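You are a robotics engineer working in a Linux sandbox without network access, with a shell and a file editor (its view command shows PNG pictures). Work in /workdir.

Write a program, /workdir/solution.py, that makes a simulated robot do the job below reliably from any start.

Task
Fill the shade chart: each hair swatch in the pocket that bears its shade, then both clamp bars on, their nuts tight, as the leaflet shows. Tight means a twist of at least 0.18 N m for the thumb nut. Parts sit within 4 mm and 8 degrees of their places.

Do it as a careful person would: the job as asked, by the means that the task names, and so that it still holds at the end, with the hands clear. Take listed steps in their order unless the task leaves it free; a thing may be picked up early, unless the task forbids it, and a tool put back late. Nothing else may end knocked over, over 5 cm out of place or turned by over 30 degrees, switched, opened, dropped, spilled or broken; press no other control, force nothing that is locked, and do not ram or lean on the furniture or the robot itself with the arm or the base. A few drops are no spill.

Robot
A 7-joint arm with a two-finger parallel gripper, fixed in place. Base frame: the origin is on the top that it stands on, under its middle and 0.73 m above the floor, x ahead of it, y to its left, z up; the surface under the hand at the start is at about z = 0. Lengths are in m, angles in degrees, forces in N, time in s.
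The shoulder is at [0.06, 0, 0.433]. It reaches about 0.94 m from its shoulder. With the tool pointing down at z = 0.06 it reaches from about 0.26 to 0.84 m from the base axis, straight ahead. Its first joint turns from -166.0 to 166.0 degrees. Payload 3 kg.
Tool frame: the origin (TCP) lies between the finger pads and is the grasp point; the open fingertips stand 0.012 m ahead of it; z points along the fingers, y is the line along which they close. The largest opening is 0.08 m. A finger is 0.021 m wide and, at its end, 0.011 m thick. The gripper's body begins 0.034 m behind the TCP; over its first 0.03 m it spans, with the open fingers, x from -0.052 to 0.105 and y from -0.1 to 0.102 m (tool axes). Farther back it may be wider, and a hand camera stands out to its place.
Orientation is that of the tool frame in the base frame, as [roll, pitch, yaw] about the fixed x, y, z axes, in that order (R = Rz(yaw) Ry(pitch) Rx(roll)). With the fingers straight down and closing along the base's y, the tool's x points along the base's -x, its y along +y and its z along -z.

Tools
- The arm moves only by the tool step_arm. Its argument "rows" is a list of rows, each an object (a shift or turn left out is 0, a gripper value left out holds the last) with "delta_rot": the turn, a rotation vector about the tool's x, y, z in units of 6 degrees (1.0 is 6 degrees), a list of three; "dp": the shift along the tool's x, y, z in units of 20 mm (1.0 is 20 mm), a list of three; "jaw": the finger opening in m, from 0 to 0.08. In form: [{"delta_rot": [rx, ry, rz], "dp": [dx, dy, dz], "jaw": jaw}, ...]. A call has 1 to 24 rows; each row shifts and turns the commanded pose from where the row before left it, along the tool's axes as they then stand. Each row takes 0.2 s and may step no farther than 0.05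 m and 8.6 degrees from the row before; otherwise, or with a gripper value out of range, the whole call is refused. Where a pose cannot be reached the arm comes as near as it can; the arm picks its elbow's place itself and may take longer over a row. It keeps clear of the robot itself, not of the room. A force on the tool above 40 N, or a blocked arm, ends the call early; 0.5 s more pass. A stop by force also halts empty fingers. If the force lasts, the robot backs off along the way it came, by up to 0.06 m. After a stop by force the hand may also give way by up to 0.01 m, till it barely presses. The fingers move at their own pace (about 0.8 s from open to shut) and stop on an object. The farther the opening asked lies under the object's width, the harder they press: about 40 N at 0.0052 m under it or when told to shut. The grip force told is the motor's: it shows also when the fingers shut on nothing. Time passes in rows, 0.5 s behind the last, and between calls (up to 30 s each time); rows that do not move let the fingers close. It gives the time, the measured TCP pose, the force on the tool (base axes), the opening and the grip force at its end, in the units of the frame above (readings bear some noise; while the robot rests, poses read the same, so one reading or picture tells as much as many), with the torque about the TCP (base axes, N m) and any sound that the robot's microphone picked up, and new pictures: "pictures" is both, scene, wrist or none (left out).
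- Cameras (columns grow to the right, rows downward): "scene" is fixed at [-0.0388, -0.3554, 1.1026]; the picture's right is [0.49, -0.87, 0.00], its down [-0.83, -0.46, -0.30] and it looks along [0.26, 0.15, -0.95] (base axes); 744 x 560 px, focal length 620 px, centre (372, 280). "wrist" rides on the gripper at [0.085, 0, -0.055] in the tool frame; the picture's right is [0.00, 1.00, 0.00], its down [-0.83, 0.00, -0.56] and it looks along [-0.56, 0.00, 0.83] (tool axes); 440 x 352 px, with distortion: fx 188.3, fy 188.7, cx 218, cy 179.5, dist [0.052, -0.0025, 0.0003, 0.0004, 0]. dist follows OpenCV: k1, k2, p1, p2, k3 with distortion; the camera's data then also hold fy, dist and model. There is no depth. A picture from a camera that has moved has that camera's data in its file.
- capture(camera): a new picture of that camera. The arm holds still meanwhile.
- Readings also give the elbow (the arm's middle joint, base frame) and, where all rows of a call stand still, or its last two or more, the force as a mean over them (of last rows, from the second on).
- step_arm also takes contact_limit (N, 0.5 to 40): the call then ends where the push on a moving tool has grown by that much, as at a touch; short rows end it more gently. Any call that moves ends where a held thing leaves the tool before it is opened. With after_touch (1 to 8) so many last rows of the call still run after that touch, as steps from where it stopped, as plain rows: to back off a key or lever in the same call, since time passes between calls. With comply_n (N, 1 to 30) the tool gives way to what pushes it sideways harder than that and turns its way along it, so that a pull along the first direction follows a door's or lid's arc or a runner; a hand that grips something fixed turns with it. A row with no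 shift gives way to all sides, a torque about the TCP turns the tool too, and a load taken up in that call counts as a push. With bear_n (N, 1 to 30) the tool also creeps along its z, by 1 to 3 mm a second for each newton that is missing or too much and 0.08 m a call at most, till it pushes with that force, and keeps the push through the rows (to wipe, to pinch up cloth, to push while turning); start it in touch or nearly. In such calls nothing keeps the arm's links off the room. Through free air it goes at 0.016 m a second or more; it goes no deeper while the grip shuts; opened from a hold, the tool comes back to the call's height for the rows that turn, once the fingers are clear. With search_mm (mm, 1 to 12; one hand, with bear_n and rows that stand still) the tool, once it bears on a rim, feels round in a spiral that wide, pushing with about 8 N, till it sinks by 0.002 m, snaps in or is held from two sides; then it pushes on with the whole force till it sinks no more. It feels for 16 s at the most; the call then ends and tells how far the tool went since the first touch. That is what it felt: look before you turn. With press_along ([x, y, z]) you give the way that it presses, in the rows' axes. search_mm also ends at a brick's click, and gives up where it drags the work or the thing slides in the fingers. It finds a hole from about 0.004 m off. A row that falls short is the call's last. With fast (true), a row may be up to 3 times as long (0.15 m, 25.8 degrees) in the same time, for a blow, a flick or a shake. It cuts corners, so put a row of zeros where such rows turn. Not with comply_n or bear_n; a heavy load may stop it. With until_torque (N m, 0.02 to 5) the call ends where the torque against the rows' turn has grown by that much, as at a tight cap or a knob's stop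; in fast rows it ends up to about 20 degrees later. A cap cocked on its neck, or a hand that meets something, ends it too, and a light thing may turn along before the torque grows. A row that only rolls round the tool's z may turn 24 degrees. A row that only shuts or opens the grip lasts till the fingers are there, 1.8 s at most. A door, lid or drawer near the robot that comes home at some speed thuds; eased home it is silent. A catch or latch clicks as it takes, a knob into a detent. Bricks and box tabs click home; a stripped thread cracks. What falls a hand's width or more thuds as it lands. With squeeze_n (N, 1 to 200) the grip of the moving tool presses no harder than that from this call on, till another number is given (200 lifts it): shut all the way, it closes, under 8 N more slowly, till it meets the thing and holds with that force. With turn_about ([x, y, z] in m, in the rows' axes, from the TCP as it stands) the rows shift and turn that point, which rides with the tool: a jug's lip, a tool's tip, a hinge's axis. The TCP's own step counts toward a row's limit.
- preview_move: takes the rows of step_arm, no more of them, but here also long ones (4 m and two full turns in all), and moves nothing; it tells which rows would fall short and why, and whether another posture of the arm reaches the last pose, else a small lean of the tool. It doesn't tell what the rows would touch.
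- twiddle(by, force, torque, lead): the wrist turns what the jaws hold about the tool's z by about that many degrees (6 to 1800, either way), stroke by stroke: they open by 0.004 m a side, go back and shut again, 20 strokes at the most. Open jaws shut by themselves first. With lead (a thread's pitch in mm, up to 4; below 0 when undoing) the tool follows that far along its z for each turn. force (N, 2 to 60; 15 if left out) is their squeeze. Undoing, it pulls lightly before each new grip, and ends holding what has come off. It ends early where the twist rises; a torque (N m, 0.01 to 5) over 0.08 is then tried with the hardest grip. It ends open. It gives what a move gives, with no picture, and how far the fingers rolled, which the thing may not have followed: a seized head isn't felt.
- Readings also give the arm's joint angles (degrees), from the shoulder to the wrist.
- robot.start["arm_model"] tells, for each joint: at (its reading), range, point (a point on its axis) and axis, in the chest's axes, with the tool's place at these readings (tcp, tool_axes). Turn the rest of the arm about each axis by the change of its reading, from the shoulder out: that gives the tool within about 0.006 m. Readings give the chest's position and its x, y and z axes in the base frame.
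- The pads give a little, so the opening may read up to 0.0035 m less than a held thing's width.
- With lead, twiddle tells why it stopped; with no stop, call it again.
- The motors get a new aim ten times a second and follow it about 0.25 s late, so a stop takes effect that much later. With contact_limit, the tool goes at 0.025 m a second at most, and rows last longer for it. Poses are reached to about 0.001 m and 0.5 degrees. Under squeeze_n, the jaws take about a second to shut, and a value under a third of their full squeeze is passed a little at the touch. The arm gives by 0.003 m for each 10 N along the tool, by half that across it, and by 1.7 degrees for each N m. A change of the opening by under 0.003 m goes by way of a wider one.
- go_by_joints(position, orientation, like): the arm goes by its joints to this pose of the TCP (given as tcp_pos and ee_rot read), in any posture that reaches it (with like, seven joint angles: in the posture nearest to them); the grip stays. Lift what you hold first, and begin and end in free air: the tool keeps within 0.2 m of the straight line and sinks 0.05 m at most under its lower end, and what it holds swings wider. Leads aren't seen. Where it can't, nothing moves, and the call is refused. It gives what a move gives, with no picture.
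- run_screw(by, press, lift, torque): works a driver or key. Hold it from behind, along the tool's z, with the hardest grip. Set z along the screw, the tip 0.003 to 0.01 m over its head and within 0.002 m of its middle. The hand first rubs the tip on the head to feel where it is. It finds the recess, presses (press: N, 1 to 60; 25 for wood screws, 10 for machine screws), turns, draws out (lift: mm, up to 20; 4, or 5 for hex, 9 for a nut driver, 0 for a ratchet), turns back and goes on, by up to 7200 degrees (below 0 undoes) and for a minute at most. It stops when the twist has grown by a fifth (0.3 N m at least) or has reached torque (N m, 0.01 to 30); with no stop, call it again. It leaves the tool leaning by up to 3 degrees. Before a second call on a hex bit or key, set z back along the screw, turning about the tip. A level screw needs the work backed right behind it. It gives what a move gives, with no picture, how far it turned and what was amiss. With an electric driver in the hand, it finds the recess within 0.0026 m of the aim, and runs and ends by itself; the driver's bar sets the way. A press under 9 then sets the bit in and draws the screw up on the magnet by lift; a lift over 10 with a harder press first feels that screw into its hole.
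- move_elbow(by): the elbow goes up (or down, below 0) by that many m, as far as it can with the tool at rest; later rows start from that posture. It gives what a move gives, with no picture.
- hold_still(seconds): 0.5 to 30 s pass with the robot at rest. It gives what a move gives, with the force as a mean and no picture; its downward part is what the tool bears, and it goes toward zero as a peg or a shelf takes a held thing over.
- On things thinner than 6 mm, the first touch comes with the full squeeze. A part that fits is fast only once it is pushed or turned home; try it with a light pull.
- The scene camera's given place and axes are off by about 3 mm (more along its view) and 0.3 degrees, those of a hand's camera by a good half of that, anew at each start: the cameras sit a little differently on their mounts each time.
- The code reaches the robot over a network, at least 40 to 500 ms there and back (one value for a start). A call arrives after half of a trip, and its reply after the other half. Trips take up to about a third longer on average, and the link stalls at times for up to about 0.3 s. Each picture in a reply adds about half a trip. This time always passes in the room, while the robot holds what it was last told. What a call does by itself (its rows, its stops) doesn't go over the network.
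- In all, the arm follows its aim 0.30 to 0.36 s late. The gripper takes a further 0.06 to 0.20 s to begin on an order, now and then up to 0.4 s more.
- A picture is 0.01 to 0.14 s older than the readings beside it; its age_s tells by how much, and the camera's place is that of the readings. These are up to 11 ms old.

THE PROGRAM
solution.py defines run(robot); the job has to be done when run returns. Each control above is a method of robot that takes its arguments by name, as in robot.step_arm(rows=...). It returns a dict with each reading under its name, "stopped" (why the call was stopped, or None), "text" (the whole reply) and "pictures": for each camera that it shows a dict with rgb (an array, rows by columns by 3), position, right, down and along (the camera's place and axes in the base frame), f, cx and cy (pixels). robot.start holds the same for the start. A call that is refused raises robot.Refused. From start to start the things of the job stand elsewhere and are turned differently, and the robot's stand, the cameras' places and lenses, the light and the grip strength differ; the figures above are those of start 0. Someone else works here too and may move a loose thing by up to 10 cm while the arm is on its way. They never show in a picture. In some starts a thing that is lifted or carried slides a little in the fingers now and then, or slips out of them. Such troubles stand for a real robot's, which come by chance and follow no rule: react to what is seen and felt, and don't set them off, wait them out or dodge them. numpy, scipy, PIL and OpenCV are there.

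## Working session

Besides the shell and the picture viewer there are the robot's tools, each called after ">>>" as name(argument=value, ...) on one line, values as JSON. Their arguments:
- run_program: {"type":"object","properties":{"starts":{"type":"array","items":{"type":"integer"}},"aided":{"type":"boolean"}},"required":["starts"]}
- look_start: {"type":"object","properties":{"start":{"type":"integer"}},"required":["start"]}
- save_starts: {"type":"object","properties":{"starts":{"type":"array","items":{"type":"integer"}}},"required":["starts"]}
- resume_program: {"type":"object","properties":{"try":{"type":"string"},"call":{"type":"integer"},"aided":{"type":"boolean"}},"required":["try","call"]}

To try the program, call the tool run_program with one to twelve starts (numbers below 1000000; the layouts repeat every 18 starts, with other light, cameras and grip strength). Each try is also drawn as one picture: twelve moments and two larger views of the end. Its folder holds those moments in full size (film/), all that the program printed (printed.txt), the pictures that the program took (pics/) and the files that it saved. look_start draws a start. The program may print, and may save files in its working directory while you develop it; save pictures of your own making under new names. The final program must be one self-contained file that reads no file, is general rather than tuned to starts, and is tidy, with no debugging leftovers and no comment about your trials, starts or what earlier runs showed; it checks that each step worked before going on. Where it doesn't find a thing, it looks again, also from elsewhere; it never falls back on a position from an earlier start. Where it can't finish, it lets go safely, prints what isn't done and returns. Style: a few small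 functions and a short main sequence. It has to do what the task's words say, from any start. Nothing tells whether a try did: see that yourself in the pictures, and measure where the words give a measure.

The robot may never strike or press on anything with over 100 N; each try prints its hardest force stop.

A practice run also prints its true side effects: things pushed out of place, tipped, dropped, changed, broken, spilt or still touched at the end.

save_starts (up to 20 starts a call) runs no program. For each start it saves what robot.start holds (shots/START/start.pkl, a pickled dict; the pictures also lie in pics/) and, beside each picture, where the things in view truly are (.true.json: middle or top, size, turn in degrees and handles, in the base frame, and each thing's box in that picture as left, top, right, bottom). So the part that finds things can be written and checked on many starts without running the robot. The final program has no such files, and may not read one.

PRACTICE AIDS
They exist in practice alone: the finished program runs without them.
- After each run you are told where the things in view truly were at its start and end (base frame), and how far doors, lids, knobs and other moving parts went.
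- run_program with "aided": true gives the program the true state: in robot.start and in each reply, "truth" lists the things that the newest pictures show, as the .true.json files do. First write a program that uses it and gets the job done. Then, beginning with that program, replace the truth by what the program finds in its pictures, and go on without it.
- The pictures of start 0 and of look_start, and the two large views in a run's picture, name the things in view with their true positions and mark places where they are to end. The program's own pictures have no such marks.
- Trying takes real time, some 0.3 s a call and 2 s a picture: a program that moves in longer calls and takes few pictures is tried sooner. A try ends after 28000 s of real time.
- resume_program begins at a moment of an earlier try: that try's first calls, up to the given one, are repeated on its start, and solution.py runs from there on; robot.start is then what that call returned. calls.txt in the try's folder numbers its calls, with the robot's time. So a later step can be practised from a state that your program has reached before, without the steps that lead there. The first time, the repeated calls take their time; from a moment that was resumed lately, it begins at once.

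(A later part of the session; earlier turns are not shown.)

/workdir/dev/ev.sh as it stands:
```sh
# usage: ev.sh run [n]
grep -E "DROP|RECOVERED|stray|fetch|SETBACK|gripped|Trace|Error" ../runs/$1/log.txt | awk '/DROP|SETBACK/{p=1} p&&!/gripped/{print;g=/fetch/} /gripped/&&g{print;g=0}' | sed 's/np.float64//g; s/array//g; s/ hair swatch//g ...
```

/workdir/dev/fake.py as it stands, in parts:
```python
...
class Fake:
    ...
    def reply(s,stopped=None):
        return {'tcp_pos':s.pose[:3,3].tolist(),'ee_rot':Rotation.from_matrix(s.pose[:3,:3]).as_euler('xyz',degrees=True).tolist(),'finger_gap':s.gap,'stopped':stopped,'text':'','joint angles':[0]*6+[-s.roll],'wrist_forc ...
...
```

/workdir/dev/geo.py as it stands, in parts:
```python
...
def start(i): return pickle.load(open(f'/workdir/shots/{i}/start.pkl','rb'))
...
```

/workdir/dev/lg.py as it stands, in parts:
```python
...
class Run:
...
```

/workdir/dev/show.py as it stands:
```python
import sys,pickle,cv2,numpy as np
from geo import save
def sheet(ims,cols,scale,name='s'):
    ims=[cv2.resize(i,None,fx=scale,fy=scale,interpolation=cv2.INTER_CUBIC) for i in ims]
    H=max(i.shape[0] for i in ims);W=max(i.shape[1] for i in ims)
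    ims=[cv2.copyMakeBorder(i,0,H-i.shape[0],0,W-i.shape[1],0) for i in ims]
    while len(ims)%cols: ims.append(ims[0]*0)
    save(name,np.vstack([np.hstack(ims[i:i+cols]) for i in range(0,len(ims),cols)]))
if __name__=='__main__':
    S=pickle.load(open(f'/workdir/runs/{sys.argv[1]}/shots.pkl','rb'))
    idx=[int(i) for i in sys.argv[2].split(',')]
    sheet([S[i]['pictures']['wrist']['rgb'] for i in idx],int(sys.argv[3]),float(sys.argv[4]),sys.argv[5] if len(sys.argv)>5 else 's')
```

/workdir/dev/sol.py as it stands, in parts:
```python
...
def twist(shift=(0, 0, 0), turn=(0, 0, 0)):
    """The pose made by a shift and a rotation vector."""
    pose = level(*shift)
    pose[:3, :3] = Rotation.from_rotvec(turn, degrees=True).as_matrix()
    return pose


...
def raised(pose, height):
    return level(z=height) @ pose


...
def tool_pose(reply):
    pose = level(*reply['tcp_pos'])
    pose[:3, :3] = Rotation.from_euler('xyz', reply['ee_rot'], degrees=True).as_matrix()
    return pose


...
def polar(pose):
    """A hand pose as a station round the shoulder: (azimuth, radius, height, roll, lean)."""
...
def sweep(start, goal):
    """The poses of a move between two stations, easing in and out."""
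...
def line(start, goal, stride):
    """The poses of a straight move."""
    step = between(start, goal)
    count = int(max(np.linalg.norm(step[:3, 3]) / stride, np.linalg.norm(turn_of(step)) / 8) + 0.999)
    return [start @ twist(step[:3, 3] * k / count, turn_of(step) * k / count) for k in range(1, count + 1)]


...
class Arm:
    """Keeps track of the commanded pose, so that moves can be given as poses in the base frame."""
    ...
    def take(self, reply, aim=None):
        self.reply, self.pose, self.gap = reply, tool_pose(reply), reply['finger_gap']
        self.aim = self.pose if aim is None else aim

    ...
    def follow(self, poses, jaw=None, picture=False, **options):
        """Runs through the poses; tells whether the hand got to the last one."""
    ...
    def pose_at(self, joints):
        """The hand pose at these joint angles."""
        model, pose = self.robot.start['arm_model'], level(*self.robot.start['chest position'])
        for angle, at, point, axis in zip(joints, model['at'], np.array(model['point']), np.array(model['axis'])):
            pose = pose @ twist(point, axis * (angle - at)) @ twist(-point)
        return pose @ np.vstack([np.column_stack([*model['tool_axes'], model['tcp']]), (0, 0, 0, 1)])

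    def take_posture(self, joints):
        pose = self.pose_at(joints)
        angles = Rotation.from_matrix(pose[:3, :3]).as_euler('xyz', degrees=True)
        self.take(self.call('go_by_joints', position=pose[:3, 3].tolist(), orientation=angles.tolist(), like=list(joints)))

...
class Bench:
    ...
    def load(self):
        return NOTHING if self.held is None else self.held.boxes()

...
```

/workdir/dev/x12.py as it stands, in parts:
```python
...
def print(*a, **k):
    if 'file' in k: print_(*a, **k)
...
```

>>> run_program(starts=[28,39,40,41,42,44,45,52], aided=true)

```text
start 28: the program ran to its end; ended at 2055 s after 1001 calls; force stops 0; side effects: none; picture: runs/024_start28/film.png
truly, at the start (base frame, m): black hair swatch middle [0.458, 0.123, 0.009], turned -106.0 degrees; brown hair swatch middle [0.318, -0.363, 0.009], turned -94.0 degrees; gold hair swatch middle [0.207, 0.181, 0.009], turned -103.0 degrees; cream hair swatch middle [0.093, -0.331, 0.009], turned -69.0 degrees; grey hair swatch middle [0.293, -0.517, 0.009], turned -122.0 degrees; orange hair swatch middle [0.478, 0.246, 0.009], turned -92.0 degrees; red hair swatch middle [0.16, -0.484, 0.009], turned -97.0 degrees; pink hair swatch middle [0.311, 0.193, 0.009], turned -121.0 degrees; purple hair swatch middle [0.231, -0.331, 0.009], turned -115.0 degrees; blue hair swatch middle [0.411, 0.289, 0.009], turned -98.0 degrees; green hair swatch middle [0.177, -0.414, 0.009], turned -92.0 degrees; clamp bar middle [0.358, 0.119, 0.006], turned -10.0 degrees; clamp bar middle [0.28, -0.31, 0.006], turned -10.0 degrees; thumb nut middle [0.517, 0.16, 0.009], turned -107.0 degrees; thumb nut middle [0.396, -0.426, 0.009], turned -97.0 degrees; leaflet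 middle [0.593, -0.145, 0.133], turned -100.0 degrees
truly, at the end (base frame, m): black hair swatch middle [0.354, 0.015, 0.019], turned -102.0 degrees; brown hair swatch middle [0.347, -0.023, 0.019], turned -100.0 degrees; gold hair swatch middle [0.34, -0.059, 0.019], turned -103.0 degrees; cream hair swatch middle [0.326, -0.136, 0.019], turned -100.0 degrees; grey hair swatch middle [0.319, -0.172, 0.019], turned -100.0 degrees; orange hair swatch middle [0.312, -0.21, 0.019], turned -100.0 degrees; red hair swatch middle [0.25, 0.034, 0.019], turned -101.0 degrees; pink hair swatch middle [0.243, -0.004, 0.019], turned -101.0 degrees; purple hair swatch middle [0.236, -0.042, 0.019], turned -100.0 degrees; blue hair swatch middle [0.222, -0.117, 0.019], turned -99.0 degrees; teal hair swatch middle [0.216, -0.153, 0.019], turned -102.0 degrees; green hair swatch middle [0.209, -0.191, 0.019], turned -100.0 degrees; clamp bar middle [0.256, -0.083, 0.035], turned -100.0 degrees; clamp bar middle [0.36, -0.103, 0.035], turned -100.0 degrees; thumb nut middle [0.36, -0.103, 0.056], turned 169.0 degrees; thumb nut middle [0.257, -0.084, 0.056], turned -44.0 degrees

start 39: the program ran to its end; ended at 1935 s after 898 calls; force stops 0; side effects: none; picture: runs/024_start39/film.png
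truly, at the start (base frame, m): black hair swatch middle [0.452, 0.093, 0.009], turned -98.0 degrees; brown hair swatch middle [0.386, -0.397, 0.009], turned -84.0 degrees; cream hair swatch middle [0.088, -0.269, 0.009], turned -70.0 degrees; grey hair swatch middle [0.253, -0.521, 0.009], turned -65.0 degrees; orange hair swatch middle [0.47, 0.225, 0.009], turned -109.0 degrees; red hair swatch middle [0.086, -0.425, 0.009], turned -87.0 degrees; pink hair swatch middle [0.215, 0.2, 0.009], turned -126.0 degrees; purple hair swatch middle [0.194, -0.33, 0.009], turned -137.0 degrees; blue hair swatch middle [0.431, 0.333, 0.009], turned -87.0 degrees; teal hair swatch middle [0.266, 0.346, 0.009], turned -102.0 degrees; green hair swatch middle [0.189, -0.42, 0.009], turned -98.0 degrees; clamp bar middle [0.263, 0.125, 0.006], turned -1.0 degrees; clamp bar middle [0.279, -0.31, 0.006], turned -10.0 degrees; thumb nut middle [0.495, 0.147, 0.009], turned -71.0 degrees; thumb nut middle [0.483, -0.413, 0.009], turned -112.0 degrees; leaflet middle [0.593, -0.145, 0.133], turned -100.0 degrees
truly, at the end (base frame, m): black hair swatch middle [0.354, 0.014, 0.019], turned -100.0 degrees; brown hair swatch middle [0.347, -0.022, 0.019], turned -103.0 degrees; gold hair swatch middle [0.339, -0.061, 0.019], turned -98.0 degrees; cream hair swatch middle [0.326, -0.135, 0.019], turned -100.0 degrees; grey hair swatch middle [0.319, -0.173, 0.019], turned -101.0 degrees; orange hair swatch middle [0.312, -0.21, 0.019], turned -100.0 degrees; red hair swatch middle [0.25, 0.032, 0.019], turned -98.0 degrees; pink hair swatch middle [0.243, -0.005, 0.019], turned -100.0 degrees; purple hair swatch middle [0.237, -0.042, 0.019], turned -100.0 degrees; blue hair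 swatch middle [0.222, -0.117, 0.019], turned -98.0 degrees; teal hair swatch middle [0.216, -0.153, 0.019], turned -100.0 degrees; green hair swatch middle [0.209, -0.191, 0.019], turned -100.0 degrees; clamp bar middle [0.257, -0.084, 0.035], turned 80.0 degrees; clamp bar middle [0.36, -0.103, 0.035], turned -100.0 degrees; thumb nut middle [0.36, -0.103, 0.056], turned 132.0 degrees; thumb nut middle [0.257, -0.084, 0.056], turned -48.0 degrees

start 40: the program ran to its end; ended at 1269 s after 573 calls; force stops 0; side effects: none; picture: runs/024_start40/film.png
truly, at the start (base frame, m): black hair swatch middle [0.432, 0.143, 0.009], turned -117.0 degrees; brown hair swatch middle [0.328, -0.355, 0.009], turned -77.0 degrees; gold hair swatch middle [0.179, 0.251, 0.009], turned -91.0 degrees; cream hair swatch middle [0.128, -0.262, 0.009], turned -83.0 degrees; grey hair swatch middle [0.331, -0.538, 0.009], turned -69.0 degrees; orange hair swatch middle [0.489, 0.168, 0.009], turned -118.0 degrees; red hair swatch middle [0.235, -0.508, 0.009], turned -93.0 degrees; pink hair swatch middle [0.308, 0.148, 0.009], turned -100.0 degrees; purple hair swatch middle [0.286, -0.446, 0.009], turned -101.0 degrees; blue hair swatch middle [0.409, 0.248, 0.009], turned -134.0 degrees; teal hair swatch middle [0.305, 0.342, 0.009], turned -102.0 degrees; green hair swatch middle [0.17, -0.411, 0.009], turned -57.0 degrees; clamp bar middle [0.307, 0.111, 0.006], turned -18.0 degrees; clamp bar middle [0.279, -0.31, 0.006], turned -10.0 degrees; thumb nut middle [0.484, 0.096, 0.009], turned -139.0 degrees; thumb nut middle [0.423, -0.403, 0.009], turned -113.0 degrees
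truly, at the end (base frame, m): black hair swatch middle [0.353, 0.014, 0.019], turned -101.0 degrees; brown hair swatch middle [0.346, -0.024, 0.019], turned -98.0 degrees; gold hair swatch middle [0.339, -0.061, 0.019], turned -98.0 degrees; cream hair swatch middle [0.326, -0.136, 0.019], turned -98.0 degrees; grey hair swatch middle [0.319, -0.173, 0.019], turned -98.0 degrees; orange hair swatch middle [0.312, -0.209, 0.019], turned -102.0 degrees; red hair swatch middle [0.25, 0.034, 0.019], turned -102.0 degrees; pink hair swatch middle [0.243, -0.004, 0.019], turned -102.0 degrees; purple hair swatch middle [0.236, -0.042, 0.019], turned -99.0 degrees; blue hair swatch middle [0.222, -0.117, 0.019], turned -100.0 degrees; teal hair swatch middle [0.216, -0.154, 0.019], turned -100.0 degrees; green hair swatch middle [0.209, -0.191, 0.019], turned -100.0 degrees; clamp bar middle [0.36, -0.103, 0.035], turned -100.0 degrees; clamp bar middle [0.256, -0.083, 0.035], turned -100.0 degrees; thumb nut middle [0.36, -0.103, 0.056], turned 123.0 degrees; thumb nut middle [0.257, -0.084, 0.056], turned -23.0 degrees

start 41: the program ran to its end; ended at 2081 s after 960 calls; force stops 0; side effects: none; picture: runs/024_start41/film.png
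truly, at the start (base frame, m): black hair swatch middle [0.43, 0.132, 0.009], turned -114.0 degrees; brown hair swatch middle [0.326, -0.375, 0.009], turned -104.0 degrees; gold hair swatch middle [0.252, 0.259, 0.009], turned -110.0 degrees; cream hair swatch middle [0.158, -0.325, 0.009], turned -91.0 degrees; grey hair swatch middle [0.282, -0.512, 0.009], turned -128.0 degrees; orange hair swatch middle [0.391, 0.228, 0.009], turned -99.0 degrees; red hair swatch middle [0.049, -0.448, 0.009], turned -90.0 degrees; pink hair swatch middle [0.306, 0.159, 0.009], turned -114.0 degrees; purple hair swatch middle [0.378, -0.468, 0.009], turned -121.0 degrees; blue hair swatch middle [0.481, 0.255, 0.009], turned -102.0 degrees; green hair swatch middle [0.191, -0.432, 0.009], turned -111.0 degrees; clamp bar middle [0.358, 0.119, 0.006], turned -10.0 degrees; clamp bar middle [0.28, -0.31, 0.006], turned -10.0 degrees; thumb nut middle [0.534, 0.142, 0.009], turned -100.0 degrees; thumb nut middle [0.438, -0.435, 0.009], turned -112.0 degrees; leaflet middle [0.593, -0.145, 0.133], turned -100.0 degrees
truly, at the end (base frame, m): black hair swatch middle [0.353, 0.015, 0.019], turned -101.0 degrees; brown hair swatch middle [0.347, -0.023, 0.019], turned -101.0 degrees; gold hair swatch middle [0.339, -0.061, 0.019], turned -101.0 degrees; cream hair swatch middle [0.326, -0.135, 0.019], turned -100.0 degrees; grey hair swatch middle [0.319, -0.173, 0.019], turned -99.0 degrees; orange hair swatch middle [0.312, -0.209, 0.019], turned -103.0 degrees; red hair swatch middle [0.25, 0.034, 0.019], turned -101.0 degrees; pink hair swatch middle [0.243, -0.004, 0.019], turned -102.0 degrees; purple hair swatch middle [0.236, -0.043, 0.019], turned -98.0 degrees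; blue hair swatch middle [0.223, -0.116, 0.019], turned -100.0 degrees; teal hair swatch middle [0.216, -0.154, 0.019], turned -99.0 degrees; green hair swatch middle [0.209, -0.191, 0.019], turned -99.0 degrees; clamp bar middle [0.256, -0.083, 0.035], turned -100.0 degrees; clamp bar middle [0.381, -0.338, 0.008], turned -18.0 degrees; thumb nut middle [0.534, 0.142, 0.009], turned -100.0 degrees; thumb nut middle [0.438, -0.435, 0.009], turned -112.0 degrees

start 42: the program ran to its end; ended at 2169 s after 1011 calls; force stops 0; side effects: none; picture: runs/024_start42/film.png
truly, at the start (base frame, m): black hair swatch middle [0.48, 0.224, 0.009], turned -125.0 degrees; brown hair swatch middle [0.292, -0.278, 0.009], turned -126.0 degrees; cream hair swatch middle [0.151, -0.249, 0.009], turned -133.0 degrees; grey hair swatch middle [0.407, -0.438, 0.009], turned -102.0 degrees; orange hair swatch middle [0.397, 0.269, 0.009], turned -89.0 degrees; red hair swatch middle [0.2, -0.446, 0.009], turned -133.0 degrees; pink hair swatch middle [0.282, 0.258, 0.009], turned -86.0 degrees; purple hair swatch middle [0.259, -0.394, 0.009], turned -87.0 degrees; blue hair swatch middle [0.486, 0.304, 0.009], turned -117.0 degrees; green hair swatch middle [0.034, -0.305, 0.009], turned -57.0 degrees; clamp bar middle [0.349, 0.181, 0.006], turned -2.0 degrees; clamp bar middle [0.28, -0.239, 0.006], turned -10.0 degrees; thumb nut middle [0.554, 0.259, 0.009], turned -77.0 degrees; thumb nut middle [0.371, -0.347, 0.009], turned -67.0 degrees
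truly, at the end (base frame, m): black hair swatch middle [0.353, 0.085, 0.019], turned -100.0 degrees; brown hair swatch middle [0.346, 0.047, 0.019], turned -100.0 degrees; gold hair swatch middle [0.339, 0.011, 0.019], turned -100.0 degrees; cream hair swatch middle [0.326, -0.064, 0.019], turned -101.0 degrees; grey hair swatch middle [0.319, -0.103, 0.019], turned -98.0 degrees; orange hair swatch middle [0.312, -0.14, 0.019], turned -99.0 degrees; red hair swatch middle [0.25, 0.104, 0.019], turned -101.0 degrees; pink hair swatch middle [0.243, 0.067, 0.019], turned -100.0 degrees; purple hair swatch middle [0.236, 0.029, 0.019], turned -99.0 degrees; blue hair swatch middle [0.222, -0.045, 0.019], turned -100.0 degrees; teal hair swatch middle [0.215, -0.082, 0.019], turned -100.0 degrees; green hair swatch middle [0.209, -0.121, 0.019], turned -99.0 degrees; clamp bar middle [0.36, -0.032, 0.035], turned 80.0 degrees; clamp bar middle [0.257, -0.012, 0.035], turned -101.0 degrees; thumb nut middle [0.257, -0.013, 0.056], turned 138.0 degrees; thumb nut middle [0.36, -0.032, 0.056], turned -33.0 degrees

start 44: the program ran to its end; ended at 2074 s after 1086 calls; force stops 0; side effects: none; picture: runs/024_start44/film.png
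truly, at the start (base frame, m): black hair swatch middle [0.455, 0.203, 0.009], turned -84.0 degrees; brown hair swatch middle [0.3, -0.291, 0.009], turned -119.0 degrees; gold hair swatch middle [0.133, 0.296, 0.009], turned -108.0 degrees; cream hair swatch middle [0.174, -0.271, 0.009], turned -77.0 degrees; grey hair swatch middle [0.436, -0.424, 0.009], turned -122.0 degrees; orange hair swatch middle [0.376, 0.288, 0.009], turned -87.0 degrees; red hair swatch middle [0.259, -0.46, 0.009], turned -81.0 degrees; pink hair swatch middle [0.258, 0.256, 0.009], turned -126.0 degrees; purple hair swatch middle [0.319, -0.211, 0.009], turned -110.0 degrees; blue hair swatch middle [0.471, 0.382, 0.009], turned -98.0 degrees; teal hair swatch middle [0.273, 0.415, 0.009], turned -106.0 degrees; green hair swatch middle [0.119, -0.347, 0.009], turned -74.0 degrees; clamp bar middle [0.358, 0.19, 0.006], turned -10.0 degrees; clamp bar middle [0.28, -0.239, 0.006], turned -10.0 degrees; thumb nut middle [0.55, 0.238, 0.009], turned -87.0 degrees; thumb nut middle [0.484, -0.348, 0.009], turned -111.0 degrees
truly, at the end (base frame, m): black hair swatch middle [0.353, 0.086, 0.019], turned -102.0 degrees; brown hair swatch middle [0.346, 0.047, 0.019], turned -100.0 degrees; gold hair swatch middle [0.339, 0.011, 0.019], turned -100.0 degrees; cream hair swatch middle [0.326, -0.063, 0.019], turned -102.0 degrees; grey hair swatch middle [0.319, -0.103, 0.019], turned -98.0 degrees; orange hair swatch middle [0.312, -0.139, 0.019], turned -99.0 degrees; red hair swatch middle [0.25, 0.104, 0.019], turned -100.0 degrees; pink hair swatch middle [0.243, 0.066, 0.019], turned -99.0 degrees; purple hair swatch middle [0.237, 0.029, 0.019], turned -100.0 degrees; blue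 hair swatch middle [0.435, 0.127, 0.013], turned -12.0 degrees; teal hair swatch middle [0.216, -0.082, 0.019], turned -101.0 degrees; green hair swatch middle [0.209, -0.119, 0.019], turned -101.0 degrees; clamp bar middle [0.358, 0.19, 0.006], turned -10.0 degrees; clamp bar middle [0.28, -0.239, 0.006], turned -10.0 degrees; thumb nut middle [0.55, 0.238, 0.009], turned -87.0 degrees; leaflet middle [0.589, -0.072, 0.133], turned -100.0 degrees

start 45: the program ran to its end; ended at 1984 s after 947 calls; force stops 1, the hardest at 40 N; side effects: none; picture: runs/024_start45/film.png
truly, at the start (base frame, m): black hair swatch middle [0.437, 0.239, 0.009], turned -112.0 degrees; brown hair swatch middle [0.379, -0.318, 0.009], turned -114.0 degrees; cream hair swatch middle [0.165, -0.186, 0.009], turned -123.0 degrees; grey hair swatch middle [0.295, -0.466, 0.009], turned -104.0 degrees; orange hair swatch middle [0.485, 0.28, 0.009], turned -121.0 degrees; red hair swatch middle [0.175, -0.445, 0.009], turned -123.0 degrees; pink hair swatch middle [0.282, 0.169, 0.009], turned -104.0 degrees; purple hair swatch middle [0.247, -0.314, 0.009], turned -124.0 degrees; blue hair swatch middle [0.454, 0.375, 0.009], turned -117.0 degrees; teal hair swatch middle [0.136, 0.372, 0.009], turned -79.0 degrees; green hair swatch middle [0.129, -0.317, 0.009], turned -119.0 degrees; clamp bar middle [0.344, 0.182, 0.006], turned -18.0 degrees; clamp bar middle [0.28, -0.239, 0.006], turned -10.0 degrees; thumb nut middle [0.549, 0.228, 0.009], turned -81.0 degrees; thumb nut middle [0.462, -0.341, 0.009], turned -95.0 degrees; leaflet middle [0.593, -0.075, 0.133], turned -100.0 degrees
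truly, at the end (base frame, m): black hair swatch middle [0.353, 0.084, 0.019], turned -99.0 degrees; brown hair swatch middle [0.346, 0.047, 0.019], turned -98.0 degrees; gold hair swatch middle [0.34, 0.01, 0.019], turned -98.0 degrees; cream hair swatch middle [0.326, -0.064, 0.019], turned -101.0 degrees; grey hair swatch middle [0.319, -0.103, 0.019], turned -98.0 degrees; orange hair swatch middle [0.312, -0.14, 0.019], turned -99.0 degrees; red hair swatch middle [0.25, 0.104, 0.019], turned -99.0 degrees; pink hair swatch middle [0.243, 0.066, 0.019], turned -100.0 degrees; purple hair swatch middle [0.236, 0.028, 0.019], turned -98.0 degrees; blue hair swatch middle [0.223, -0.046, 0.019], turned -100.0 degrees; teal hair swatch middle [0.216, -0.083, 0.019], turned -100.0 degrees; green hair swatch middle [0.209, -0.12, 0.019], turned -100.0 degrees; clamp bar middle [0.257, -0.013, 0.035], turned 80.0 degrees; clamp bar middle [0.36, -0.031, 0.035], turned 79.0 degrees; thumb nut middle [0.36, -0.032, 0.056], turned -132.0 degrees; thumb nut middle [0.257, -0.013, 0.056], turned -57.0 degrees

start 52: the program ran to its end; ended at 1541 s after 711 calls; force stops 0; side effects: none; picture: runs/024_start52/film.png
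truly, at the start (base frame, m): black hair swatch middle [0.237, 0.416, 0.009], turned -49.0 degrees; brown hair swatch middle [0.498, -0.017, 0.009], turned -84.0 degrees; gold hair swatch middle [-0.081, 0.296, 0.009], turned -60.0 degrees; cream hair swatch middle [0.308, -0.164, 0.009], turned -26.0 degrees; grey hair swatch middle [0.608, -0.143, 0.009], turned -33.0 degrees; orange hair swatch middle [0.099, 0.421, 0.009], turned -47.0 degrees; red hair swatch middle [0.429, -0.267, 0.009], turned -82.0 degrees; pink hair swatch middle [0.032, 0.293, 0.009], turned -64.0 degrees; purple hair swatch middle [0.526, -0.106, 0.009], turned -56.0 degrees; blue hair swatch middle [0.093, 0.532, 0.009], turned -66.0 degrees; teal hair swatch middle [-0.026, 0.44, 0.009], turned -27.0 degrees; green hair swatch middle [0.4, -0.197, 0.009], turned -80.0 degrees; clamp bar middle [0.169, 0.338, 0.006], turned 35.0 degrees; clamp bar middle [0.417, -0.021, 0.006], turned 35.0 degrees; thumb nut middle [0.215, 0.487, 0.009], turned -76.0 degrees; thumb nut middle [0.59, -0.022, 0.009], turned -18.0 degrees
truly, at the end (base frame, m): black hair swatch middle [0.24, 0.26, 0.019], turned -56.0 degrees; brown hair swatch middle [0.262, 0.228, 0.019], turned -54.0 degrees; gold hair swatch middle [0.283, 0.197, 0.019], turned -55.0 degrees; cream hair swatch middle [0.326, 0.135, 0.019], turned -56.0 degrees; grey hair swatch middle [0.348, 0.103, 0.019], turned -53.0 degrees; orange hair swatch middle [0.369, 0.073, 0.019], turned -55.0 degrees; red hair swatch middle [0.153, 0.2, 0.019], turned -56.0 degrees; purple hair swatch middle [0.196, 0.138, 0.019], turned -55.0 degrees; blue hair swatch middle [0.24, 0.075, 0.019], turned -54.0 degrees; teal hair swatch middle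 [0.261, 0.044, 0.019], turned -55.0 degrees; green hair swatch middle [0.283, 0.012, 0.019], turned -54.0 degrees; clamp bar middle [0.327, 0.183, 0.035], turned -55.0 degrees; clamp bar middle [0.241, 0.123, 0.035], turned -55.0 degrees; thumb nut middle [0.327, 0.182, 0.056], turned -164.0 degrees; thumb nut middle [0.241, 0.122, 0.056], turned 9.0 degrees; leaflet middle [0.514, 0.329, 0.133], turned -56.0 degrees
```

```bash
cd /workdir/dev; cp -r src src_024; for s in 28 39 40 41 42 44 45 52; do f=../runs/024_start$s/log.txt; echo "== $s drops $(grep -c DROP $f) fetch $(grep -c '\] fetch' $f) unwind $(grep -c UNWIND $f) $(grep END $f | cut -c14-)"; grep SETBACK $f | grep -v "slipped out" | cut -c1-100 | sed 's/SETBACK//; s/  */ /g'; done
```

```text
== 28 drops 8 fetch 8 unwind 2  END real 2088.1151 cpu 438.4735
[ 496 1018.1] in recover swatch 7 the fingers closed to 0 mm
[ 546 1118.0] in recover swatch 7 the fingers met something on the way down
[ 619 1269.5] in recover swatch 7 there is no room to set it down
[ 735 1544.6] swatch 7 it is not to be seen
[ 844 1753.3] swatch 7 it has shifted between the fingers
== 39 drops 7 fetch 6 unwind 0  END real 1817.7237 cpu 339.454
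[ 258 561.9] in recover swatch 6 the fingers closed to 0 mm
== 40 drops 4 fetch 3 unwind 0  END real 1117.0412 cpu 172.9074
== 41 drops 7 fetch 7 unwind 0  END real 1982.2658 cpu 397.5823
[ 169 367.2] in recover swatch 3 the fingers closed to 0 mm
[ 223 507.6] swatch 4 it did not go in
[ 270 622.7] swatch 6 it did not go in
[ 615 1326.5] swatch 7 it is not to be seen
[ 884 1915.5] far bar it does not lie where it was seen
[ 942 2041.8] far bar it does not lie where it was seen
[ 960 2080.7] far bar it does not lie where it was seen
== 42 drops 6 fetch 6 unwind 2  END real 2229.214 cpu 484.2156
[ 97 217.7] in recover swatch 1 it is nowhere to be seen
[ 159 376.2] in recover swatch 1 it is nowhere to be seen
[ 241 585.2] in recover swatch 1 it is nowhere to be seen
== 44 drops 1 fetch 12 unwind 62  END real 2174.5168 cpu 528.4297
[ 85 186.1] swatch 3 the arm did not get there: None
[ 109 186.1] in recover swatch 3 there is no room to get there
[ 133 186.1] in recover swatch 3 there is no room to get there
[ 165 186.1] in recover swatch 3 there is no room to get there
[ 197 186.1] in recover swatch 3 there is no room to get there
[ 221 186.1] swatch 4 there is no room to get there
[ 276 408.5] swatch 6 the fingers closed to 0 mm
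[ 469 796.2] in recover swatch 10 the robot refused a move: row 7 steps farther than a row 
[ 512 884.4] in recover swatch 10 the robot refused a move: row 7 steps farther than a row 
[ 573 1012.8] in recover swatch 10 the robot refused a move: row 7 steps farther than a row 
[ 637 1146.3] in recover swatch 10 the robot refused a move: row 7 steps farther than a row 
[ 676 1226.5] swatch 10 it does not lie where it was seen
[ 706 1287.1] in recover swatch 10 the robot refused a move: row 7 steps farther than a row 
[ 750 1380.2] in recover swatch 10 the robot refused a move: row 7 steps farther than a row 
[ 813 1509.9] in recover swatch 10 the robot refused a move: row 7 steps farther than a row 
[ 874 1634.1] in recover swatch 10 the robot refused a move: row 7 steps farther than a row 
[ 879 1648.7] swatch 10 it does not lie where it was seen
[ 909 1704.7] in recover swatch 10 the robot refused a move: row 7 steps farther than a row 
[ 953 1791.7] in recover swatch 10 the robot refused a move: row 7 steps farther than a row 
[1017 1921.7] in recover swatch 10 the robot refused a move: row 7 steps farther than a row 
[1081 2056.7] in recover swatch 10 the robot refused a move: row 7 steps farther than a row 
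[1086 2073.9] swatch 10 it does not lie where it was seen
== 45 drops 7 fetch 8 unwind 0  END real 1962.9505 cpu 391.1611
[ 236 506.6] swatch 6 the fingers closed to 0 mm
[ 296 640.8] swatch 5 the arm cannot reach there
[ 852 1807.2] in recover near nut the fingers closed to 0 mm
== 52 drops 4 fetch 4 unwind 0  END real 1455.6987 cpu 265.9609
[ 633 1382.6] near nut its edge does not show between the fingers
```

```bash
cd /workdir/dev; f() { sed -n "/^\[ *$2 /,/^\[ *$3 /p" ../runs/024_start$1/log.txt | sed 's/np.float64//g; s/array//g; s/ hair swatch//g; s/  */ /g' | cut -c1-${4:-170}; }; f 44 74 86 | head -14; python lg.py 024_start44 calls 80 85 | cut -c1-330; sed -n '/^\[ 221/,/^\[ 245/p' ../runs/024_start44/log.txt | grep -v "UNWIND" | cut -c1-200 | head; grep UNWIND ../runs/024_start44/log.txt | sed -n '1,3p;48,52p' | cut -c1-140
```

```text
80 167.3 step_arm 2 {} [0.1331, 0.2961, 0.0341] [179.9, 0.0, 70.6] [-0.5, -0.2, 0.1] [-0.01, 0.03, 0.0] 0.0799 0.1  []
81 168.9 step_arm 4 {'contact_limit': 5} [0.1337, 0.2952, 0.0155] [179.9, 0.0, 70.6] [0.2, -0.5, 0.0] [-0.02, -0.04, -0.03] 0.0799 0.1  []
82 170.4 step_arm 2 {'squeeze_n': 200, 'pictures': 'wrist'} [0.1331, 0.2959, 0.0158] [179.9, 0.0, 70.6] [-0.4, 0.2, 0.0] [-0.01, -0.01, 0.0] 0.0685 28.2  ['mean force: [0.02, -0.12, -0.01]']
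84 183.9 step_arm 24 {} [0.1466, 0.333, 0.0872] [179.9, 0.0, -81.1] [0.4, 0.1, -0.4] [0.0, 0.0, -0.01] 0.0685 27.9  []
85 186.1 step_arm 20 {} [0.1508, 0.3425, 0.0851] [179.9, -0.1, -124.5] [-0.2, 0.6, -0.2] [-0.02, 0.02, -0.01] 0.0685 27.8  ['out of reach, approached as far as the arm can: row 6 (row 6: joint 6, 7 at its end (1 is at the shoulder); short by 0.002 m and 4.0 degrees)']
[ 221  186.1] PREVIEW would fall short: row 2 (row 2: joint 6, 7 at its end (1 is at the shoulder); short by 0.012 m and 5.0 degrees; another posture of the arm reaches the last pose)
[ 221  186.1] SETBACK swatch 4 there is no room to get there
[ 221  186.1] RECOVER swatch 4 1
[ 222  186.1] go 0 28 2 [ 82.57   0.35   0.04 175.43  -0.  ]
[ 227  301.1] go 4 25 2 [80.    0.42  0.31  0.   25.  ]
[ 230  310.5] go 0 8 2 [48.    0.42  0.31  0.   25.  ]
[ 232  313.4] go 0 8 2 [16.    0.42  0.31  0.   25.  ]
[ 234  316.3] go 0 8 2 [-16.     0.42   0.31   0.    25.  ]
[ 236  319.2] go 0 8 2 [-48.     0.42   0.31   0.    25.  ]
[ 238  322.1] go 0 8 2 [-80.     0.42   0.31   0.    25.  ]
[  93  186.1] UNWIND [112.   46.8 -47.2 138.9 -98.3 -32.8 119.8] [np.float64(75.15191147329442), -8, 0, 152, 0, 36, 0]
[  94  186.1] UNWIND [112.   46.8 -47.2 138.9 -98.3 -32.8 119.8] [np.float64(75.15191147329442), -8, 0, 152, 0, 36, -70]
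[  95  186.1] UNWIND [112.   46.8 -47.2 138.9 -98.3 -32.8 119.8] [np.float64(75.15191147329442), -8, 0, 152, 0, 36, -140]
[ 188  186.1] UNWIND [112.   46.8 -47.2 138.9 -98.3 -32.8 119.8] [np.float64(75.15191147329442), -22, 0, 156, 0, 46, 60]
[ 205  186.1] UNWIND [112.   46.8 -47.2 138.9 -98.3 -32.8 119.8] [np.float64(75.15191147329442), -8, 0, 152, 0, 36, 0]
[ 206  186.1] UNWIND [112.   46.8 -47.2 138.9 -98.3 -32.8 119.8] [np.float64(75.15191147329442), -8, 0, 152, 0, 36, -70]
[ 207  186.1] UNWIND [112.   46.8 -47.2 138.9 -98.3 -32.8 119.8] [np.float64(75.15191147329442), -8, 0, 152, 0, 36, -140]
[ 208  186.1] UNWIND [112.   46.8 -47.2 138.9 -98.3 -32.8 119.8] [np.float64(75.15191147329442), -8, 0, 152, 0, 36, 60]
```

```bash
cd /workdir/dev; cat > q27.py <<'EOF'
from lg import *
from sol import *
R=Run('024_start44');print(R.log[0][3].get('arm_model'))
for n,name,k,r in R.log:
    if (74<=n<=86 or 221<n<229) and 'joint angles' in r: print(n,name,len(k.get('rows',[])),polar(tool_pose(r)).round(2),r['joint angles'])
p=tool_pose(R.by[82][3])
for n in (84,85):
  for r in R.by[n][2]['rows']:
    p=p@twist(np.array(r['dp'])*.02,np.array(r['delta_rot'])*6)
  print(polar(p).round(2))
import glob
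for d in sorted(glob.glob('../runs/02[34]_*')):
    L=pickle.load(open(d+'/log.pkl','rb'))['log'];J=np.array([r['joint angles'] for n,name,k,r in L if 'joint angles' in r])
    print(d[8:],J.min(0).round().astype(int),J.max(0).round().astype(int),(np.abs(J[:,2])>30).sum())
print(pickle.load(open(glob.glob('../shots/*/start.pkl')[0],'rb'))['arm_model']['range'])
EOF
python q27.py
```

```text
None
74 step_arm 12 [ 63.1    0.31   0.1  -81.28  15.1 ] [19.3, 25.3, 35.3, 164.5, 16.1, -0.4, 54.7]
75 move_elbow 0 [ 63.03   0.31   0.1  -81.31  15.1 ] [29.7, 23.6, 33.0, 161.0, 49.9, 2.9, 29.2]
77 step_arm 24 [71.31  0.37  0.09 80.49  5.6 ] [68.9, 26.0, -4.4, 151.1, -48.6, 4.9, -38.3]
78 step_arm 18 [ 75.97   0.3    0.03 174.63   0.  ] [57.4, 39.7, 3.6, 141.7, -121.4, 2.8, -68.9]
79 step_arm 2 [ 76.12   0.31   0.03 174.48   0.1 ] [58.3, 39.0, 2.9, 142.1, -120.5, 2.2, -69.5]
80 step_arm 2 [ 76.13   0.3    0.03 174.47   0.  ] [58.3, 39.0, 3.0, 142.1, -120.5, 2.2, -69.5]
81 step_arm 4 [ 75.98   0.3    0.02 174.62   0.  ] [55.2, 42.8, 5.6, 139.9, -123.6, 4.7, -67.5]
82 step_arm 2 [ 76.12   0.3    0.02 174.48   0.  ] [55.4, 42.8, 5.6, 139.9, -123.4, 4.6, -67.6]
84 step_arm 24 [75.42  0.34  0.09 23.48  0.  ] [103.1, 39.8, -38.8, 140.3, -104.9, -24.6, 78.8]
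85 step_arm 20 [ 75.15   0.35   0.09 -19.65   0.1 ] [112.0, 46.8, -47.2, 138.9, -98.3, -32.8, 119.8]
223 step_arm 24 [ 81.81   0.35   0.09 155.59   0.1 ] [92.5, 36.4, -18.4, 131.5, -141.1, -17.1, -17.6]
224 step_arm 8 [ 82.65   0.35   0.04 175.25   0.1 ] [85.3, 42.9, -9.4, 127.3, -147.4, -11.9, -31.5]
225 step_arm 15 [ 82.58   0.35   0.02 175.32   0.1 ] [82.9, 46.8, -7.2, 125.1, -146.8, -9.7, -32.7]
226 step_arm 2 [ 82.58   0.35   0.02 175.32   0.1 ] [82.9, 46.8, -7.2, 125.1, -146.8, -9.7, -32.7]
228 step_arm 24 [80.41  0.41  0.28 27.29 21.2 ] [60.0, 1.3, 23.6, 140.0, -10.5, 58.7, -17.0]
[75.54  0.34  0.09 23.09  0.06]
[ 75.07   0.37   0.04 -90.22  -0.1 ]
023_start18 [ -76  -20  -43  102 -108  -14 -139] [ 51  56  47 171  55  71  62] 14
023_start25 [-126  -19  -45   97 -130  -16  -75] [ 47  56  58 170  61  71  60] 23
023_start27 [ -72   -7 -109   83 -133  -21 -104] [110  61  62 172 101  74  49] 24
023_start28 [ -96  -21  -37   91 -123  -20 -133] [ 76  59  65 168  63  71  52] 18
023_start29 [ -70   -3 -107  101 -134  -22 -106] [108  54  61 172 102  70  58] 49
023_start30 [ -73  -21  -36  100 -135  -17  -82] [ 41  55  49 172  67  71  61] 8
023_start31 [ -73  -16  -46   92 -131  -22  -87] [ 48  59  46 171  75  71  57] 30
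023_start32 [ -68  -17  -77   95 -141  -21  -78] [ 84  56  44 172  82  71  57] 43
023_start33 [-133  -25  -30   57 -139  -15  -86] [ 31  69  67 169  61  86  58] 16
023_start35 [ -66  -19  -70   92 -110  -33  -85] [ 63  72  59 170  94  71  61] 22
023_start37 [ -73  -17  -48   64 -154  -30 -120] [ 51  68  37 170  88  85  60] 8
023_start38 [ -79  -17  -37   67  -90  -20 -151] [ 49  63  63 172  66  81  56] 26
024_start28 [-111  -21  -82   36 -134  -32 -151] [117  88  91 170 144 111 106] 114
024_start39 [-164  -18  -60   82 -161  -31 -104] [113  75 153 169 158  86  80] 109
024_start40 [-102  -16  -44   82 -151  -14  -64] [ 44  56  78 169 118  74  47] 28
024_start41 [-136  -13  -59   92  -92  -18 -157] [ 77  87  74 172 147  83  46] 87
024_start42 [-164  -17  -58   67 -164  -31  -88] [ 89  73  83 172  80  95  63] 95
024_start44 [ -90  -22  -64   91 -159  -33 -121] [112  56  56 172  85  78 120] 145
024_start45 [-101  -17  -63   70 -148  -29 -106] [ 73  72  80 172  83  95  66] 86
024_start52 [ -50  -24  -64  103  -87  -24 -128] [103  58  53 168 100  80  57] 46
[[-164.0, 164.0], [-99.0, 99.0], [-164.0, 164.0], [6.0, 174.0], [-164.0, 164.0], [-33.0, 179.0], [-209.0, 119.0]]
```

```bash
cd /workdir/dev; grep -n "186\.\|183\.9" ../runs/024_start44/calls.txt | head -5 | cut -c1-200; cat > x13.py <<'EOF'


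def run(robot):
    r = robot.start; print(r['joint angles'], r['tcp_pos'], list(r))
    arm = Arm(robot)
    def gbj(j):
        try:
            arm.take_posture(j); print('ok', j, arm.reply['joint angles'], arm.gap); return True
        except Setback as e: print('no', j, e)
    j = r['joint angles']
    print(arm.pose_at(j)[:3, 3], polar(arm.pose_at([75, -8, 0, 152, 0, 36, 0])))
    gbj([75, -8, 0, 152, 0, 36, 0])
    arm.take(robot.move_elbow(by=0.15)); print(arm.reply['joint angles'], arm.reply['text'][-200:])
    if gbj([75, -8, 0, 152, 0, 36, 0]): return
    print(arm.follow(line(arm.aim, raised(arm.aim, .08), .02)), arm.reply['joint angles'])
    if gbj([75, -8, 0, 152, 0, 36, 0]): return
    if gbj([60, -8, 0, 152, 0, 36, 60]): return
    print(arm.follow(line(arm.aim, raised(arm.aim, .08), .02)), arm.reply['joint angles'])
    if gbj([75, -8, 0, 152, 0, 36, 0]): return
EOF
cat sol.py x13.py > ../solution.py
```

```text
84:84 183.9 s step_arm
85:85 186.1 s step_arm
594:594 1183.9 s step_arm
```

>>> resume_program(try="024_start44", call=85)

```text
start 44: the program ran to its end; ended at 191 s after 3 calls; force stops 0; side effects: sc gold is still touched; picture: runs/025_start44/film.png
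truly, at the start (base frame, m): black hair swatch middle [0.455, 0.203, 0.009], turned -84.0 degrees; brown hair swatch middle [0.3, -0.291, 0.009], turned -119.0 degrees; gold hair swatch middle [0.133, 0.296, 0.009], turned -108.0 degrees; cream hair swatch middle [0.174, -0.271, 0.009], turned -77.0 degrees; grey hair swatch middle [0.436, -0.424, 0.009], turned -122.0 degrees; orange hair swatch middle [0.376, 0.288, 0.009], turned -87.0 degrees; red hair swatch middle [0.259, -0.46, 0.009], turned -81.0 degrees; pink hair swatch middle [0.258, 0.256, 0.009], turned -126.0 degrees; purple hair swatch middle [0.319, -0.211, 0.009], turned -110.0 degrees; blue hair swatch middle [0.471, 0.382, 0.009], turned -98.0 degrees; teal hair swatch middle [0.273, 0.415, 0.009], turned -106.0 degrees; green hair swatch middle [0.119, -0.347, 0.009], turned -74.0 degrees; clamp bar middle [0.358, 0.19, 0.006], turned -10.0 degrees; clamp bar middle [0.28, -0.239, 0.006], turned -10.0 degrees; thumb nut middle [0.55, 0.238, 0.009], turned -87.0 degrees; thumb nut middle [0.484, -0.348, 0.009], turned -111.0 degrees
truly, at the end (base frame, m): black hair swatch middle [0.353, 0.085, 0.019], turned -101.0 degrees; brown hair swatch middle [0.346, 0.047, 0.019], turned -99.0 degrees; gold hair swatch middle [0.168, 0.404, 0.276], turned 76.0 degrees; cream hair swatch middle [0.174, -0.271, 0.009], turned -77.0 degrees; grey hair swatch middle [0.436, -0.424, 0.009], turned -122.0 degrees; orange hair swatch middle [0.376, 0.288, 0.009], turned -87.0 degrees; red hair swatch middle [0.259, -0.46, 0.009], turned -81.0 degrees; pink hair swatch middle [0.258, 0.256, 0.009], turned -126.0 degrees; purple hair swatch middle [0.319, -0.211, 0.009], turned -110.0 degrees; blue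 hair swatch middle [0.471, 0.382, 0.009], turned -98.0 degrees; teal hair swatch middle [0.273, 0.415, 0.009], turned -106.0 degrees; clamp bar middle [0.358, 0.19, 0.006], turned -10.0 degrees; clamp bar middle [0.28, -0.239, 0.006], turned -10.0 degrees; thumb nut middle [0.55, 0.238, 0.009], turned -87.0 degrees; thumb nut middle [0.484, -0.348, 0.009], turned -111.0 degrees
[76.5, 35.5, 6.3, 149.5, 38.5, -6.0, 58.2] [0.157, 0.3584, 0.0468] ['stopped', 'text', 'clock', 'tcp_pos', 'ee_rot', 'wrist_force', 'ft_torque', 'finger_gap', 'gripper_force', 'joint angles', 'elbow', "joints allow a turn about the tool's z of", 'chest position', 'chest axes', 'pictures', 'arm_model']
[0.16 0.36 0.05] [75.01  0.42  0.29 -0.01  0.01]
ok [75, -8, 0, 152, 0, 36, 0] [74.2, -8.1, 0.9, 152.1, -0.2, 36.0, 0.4] 0.0685
[74.2, -8.1, 0.9, 152.0, -0.1, 36.0, 0.4] , 36.0, 0.4]
elbow: [0.0705, 0.0332, 0.7582]
out of reach, approached as far as the arm can: row 1
chest position: [0.0, 0.0001, 0.4332]
chest axes: [[1.0, 0.0, 0.0], [0.0, 1.0, 0.0], [0.0, 0.0, 1.0]]
ok [75, -8, 0, 152, 0, 36, 0] [74.2, -8.1, 0.9, 152.0, -0.1, 36.0, 0.4] 0.0685
```

```bash
cd /workdir/dev; cat > x13.py <<'EOF'


def run(robot):
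    arm = Arm(robot); J = lambda: arm.reply['joint angles']
    def gbj(j):
        try:
            arm.take_posture(j); print('ok', j, J()); return True
        except Setback as e: print('no', j, J())
    def to(*st):
        ok = arm.follow(sweep(polar(arm.aim), np.array(st))); print('to', st, ok, J()); return ok
    E = [75, -8, 0, 152, 0, 36, 0]
    for j in ([103.1, 39.8, -38.8, 140.3, -104.9, -24.6, 78.8], [76.1, 29.5, -16.7, 149.8, -103.1, -8.3, -80.5]):
        gbj(E)
        if gbj(j): gbj(E)
    for remedy in (0, 1):
        gbj(E)
        to(75, .37, .1, 80, 5); to(76, .3, .1, 175, 0); to(75, .37, .1, -90, 0)
        if not gbj(E):
            if remedy == 0:
                arm.take(robot.move_elbow(by=0.15)); print('elbow', J())
            else:
                print('rise', arm.follow(line(arm.aim, raised(arm.aim, .08), .02)), J())
            gbj(E)
EOF
cat sol.py x13.py > ../solution.py
```

```text
(no output)
```

>>> run_program(starts=[44], aided=true)

```text
start 44: the program ran to its end; ended at 55 s after 18 calls; force stops 0; side effects: none; picture: runs/026_start44/film.png
truly, at the start (base frame, m): black hair swatch middle [0.455, 0.203, 0.009], turned -84.0 degrees; brown hair swatch middle [0.3, -0.291, 0.009], turned -119.0 degrees; gold hair swatch middle [0.133, 0.296, 0.009], turned -108.0 degrees; cream hair swatch middle [0.174, -0.271, 0.009], turned -77.0 degrees; grey hair swatch middle [0.436, -0.424, 0.009], turned -122.0 degrees; orange hair swatch middle [0.376, 0.288, 0.009], turned -87.0 degrees; red hair swatch middle [0.259, -0.46, 0.009], turned -81.0 degrees; pink hair swatch middle [0.258, 0.256, 0.009], turned -126.0 degrees; purple hair swatch middle [0.319, -0.211, 0.009], turned -110.0 degrees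; blue hair swatch middle [0.471, 0.382, 0.009], turned -98.0 degrees; teal hair swatch middle [0.273, 0.415, 0.009], turned -106.0 degrees; green hair swatch middle [0.119, -0.347, 0.009], turned -74.0 degrees; clamp bar middle [0.358, 0.19, 0.006], turned -10.0 degrees; clamp bar middle [0.28, -0.239, 0.006], turned -10.0 degrees; thumb nut middle [0.55, 0.238, 0.009], turned -87.0 degrees; thumb nut middle [0.484, -0.348, 0.009], turned -111.0 degrees
truly, at the end (base frame, m): black hair swatch middle [0.455, 0.203, 0.009], turned -84.0 degrees; brown hair swatch middle [0.3, -0.291, 0.009], turned -119.0 degrees; gold hair swatch middle [0.133, 0.296, 0.009], turned -108.0 degrees; cream hair swatch middle [0.174, -0.271, 0.009], turned -77.0 degrees; grey hair swatch middle [0.436, -0.424, 0.009], turned -122.0 degrees; orange hair swatch middle [0.376, 0.288, 0.009], turned -87.0 degrees; red hair swatch middle [0.259, -0.46, 0.009], turned -81.0 degrees; pink hair swatch middle [0.258, 0.256, 0.009], turned -126.0 degrees; purple hair swatch middle [0.319, -0.211, 0.009], turned -110.0 degrees; blue hair swatch middle [0.471, 0.382, 0.009], turned -98.0 degrees; teal hair swatch middle [0.273, 0.415, 0.009], turned -106.0 degrees; clamp bar middle [0.358, 0.19, 0.006], turned -10.0 degrees; clamp bar middle [0.28, -0.239, 0.006], turned -10.0 degrees; thumb nut middle [0.55, 0.238, 0.009], turned -87.0 degrees; thumb nut middle [0.484, -0.348, 0.009], turned -111.0 degrees
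ok [75, -8, 0, 152, 0, 36, 0] [72.0, -8.0, 3.2, 151.9, 0.9, 36.3, -0.7]
ok [103.1, 39.8, -38.8, 140.3, -104.9, -24.6, 78.8] [103.3, 39.9, -39.0, 140.0, -105.7, -24.8, 79.7]
ok [75, -8, 0, 152, 0, 36, 0] [73.9, -8.1, 1.2, 152.1, 0.2, 35.9, -0.2]
ok [75, -8, 0, 152, 0, 36, 0] [73.9, -8.0, 1.2, 152.1, 0.1, 35.9, -0.2]
ok [76.1, 29.5, -16.7, 149.8, -103.1, -8.3, -80.5] [76.1, 29.4, -16.9, 150.3, -100.9, -8.4, -83.0]
ok [75, -8, 0, 152, 0, 36, 0] [75.9, -8.1, -1.0, 152.1, 0.0, 36.0, -0.2]
ok [75, -8, 0, 152, 0, 36, 0] [75.9, -8.1, -1.0, 152.0, -0.1, 36.1, -0.2]
to (75, 0.37, 0.1, 80, 5) True [81.4, 23.4, -9.4, 154.9, -29.0, 2.9, -53.2]
to (76, 0.3, 0.1, 175, 0) True [75.2, 23.6, -14.6, 158.2, -78.6, -5.9, -110.4]
to (75, 0.37, 0.1, -90, 0) True [90.8, 24.4, -5.8, 153.6, 44.7, 3.2, 55.9]
ok [75, -8, 0, 152, 0, 36, 0] [73.3, -8.0, 1.7, 151.8, 0.4, 36.4, -0.4]
ok [75, -8, 0, 152, 0, 36, 0] [73.4, -7.9, 1.7, 151.8, 0.4, 36.4, -0.2]
to (75, 0.37, 0.1, 80, 5) True [79.9, 23.7, -8.8, 154.8, -31.8, 2.6, -51.6]
to (76, 0.3, 0.1, 175, 0) True [76.5, 24.0, -16.1, 157.6, -81.6, -6.7, -107.7]
to (75, 0.37, 0.1, -90, 0) True [89.2, 24.4, -4.2, 153.6, 45.0, 2.6, 55.4]
ok [75, -8, 0, 152, 0, 36, 0] [73.6, -8.0, 1.4, 151.8, 0.3, 36.4, -0.5]
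```

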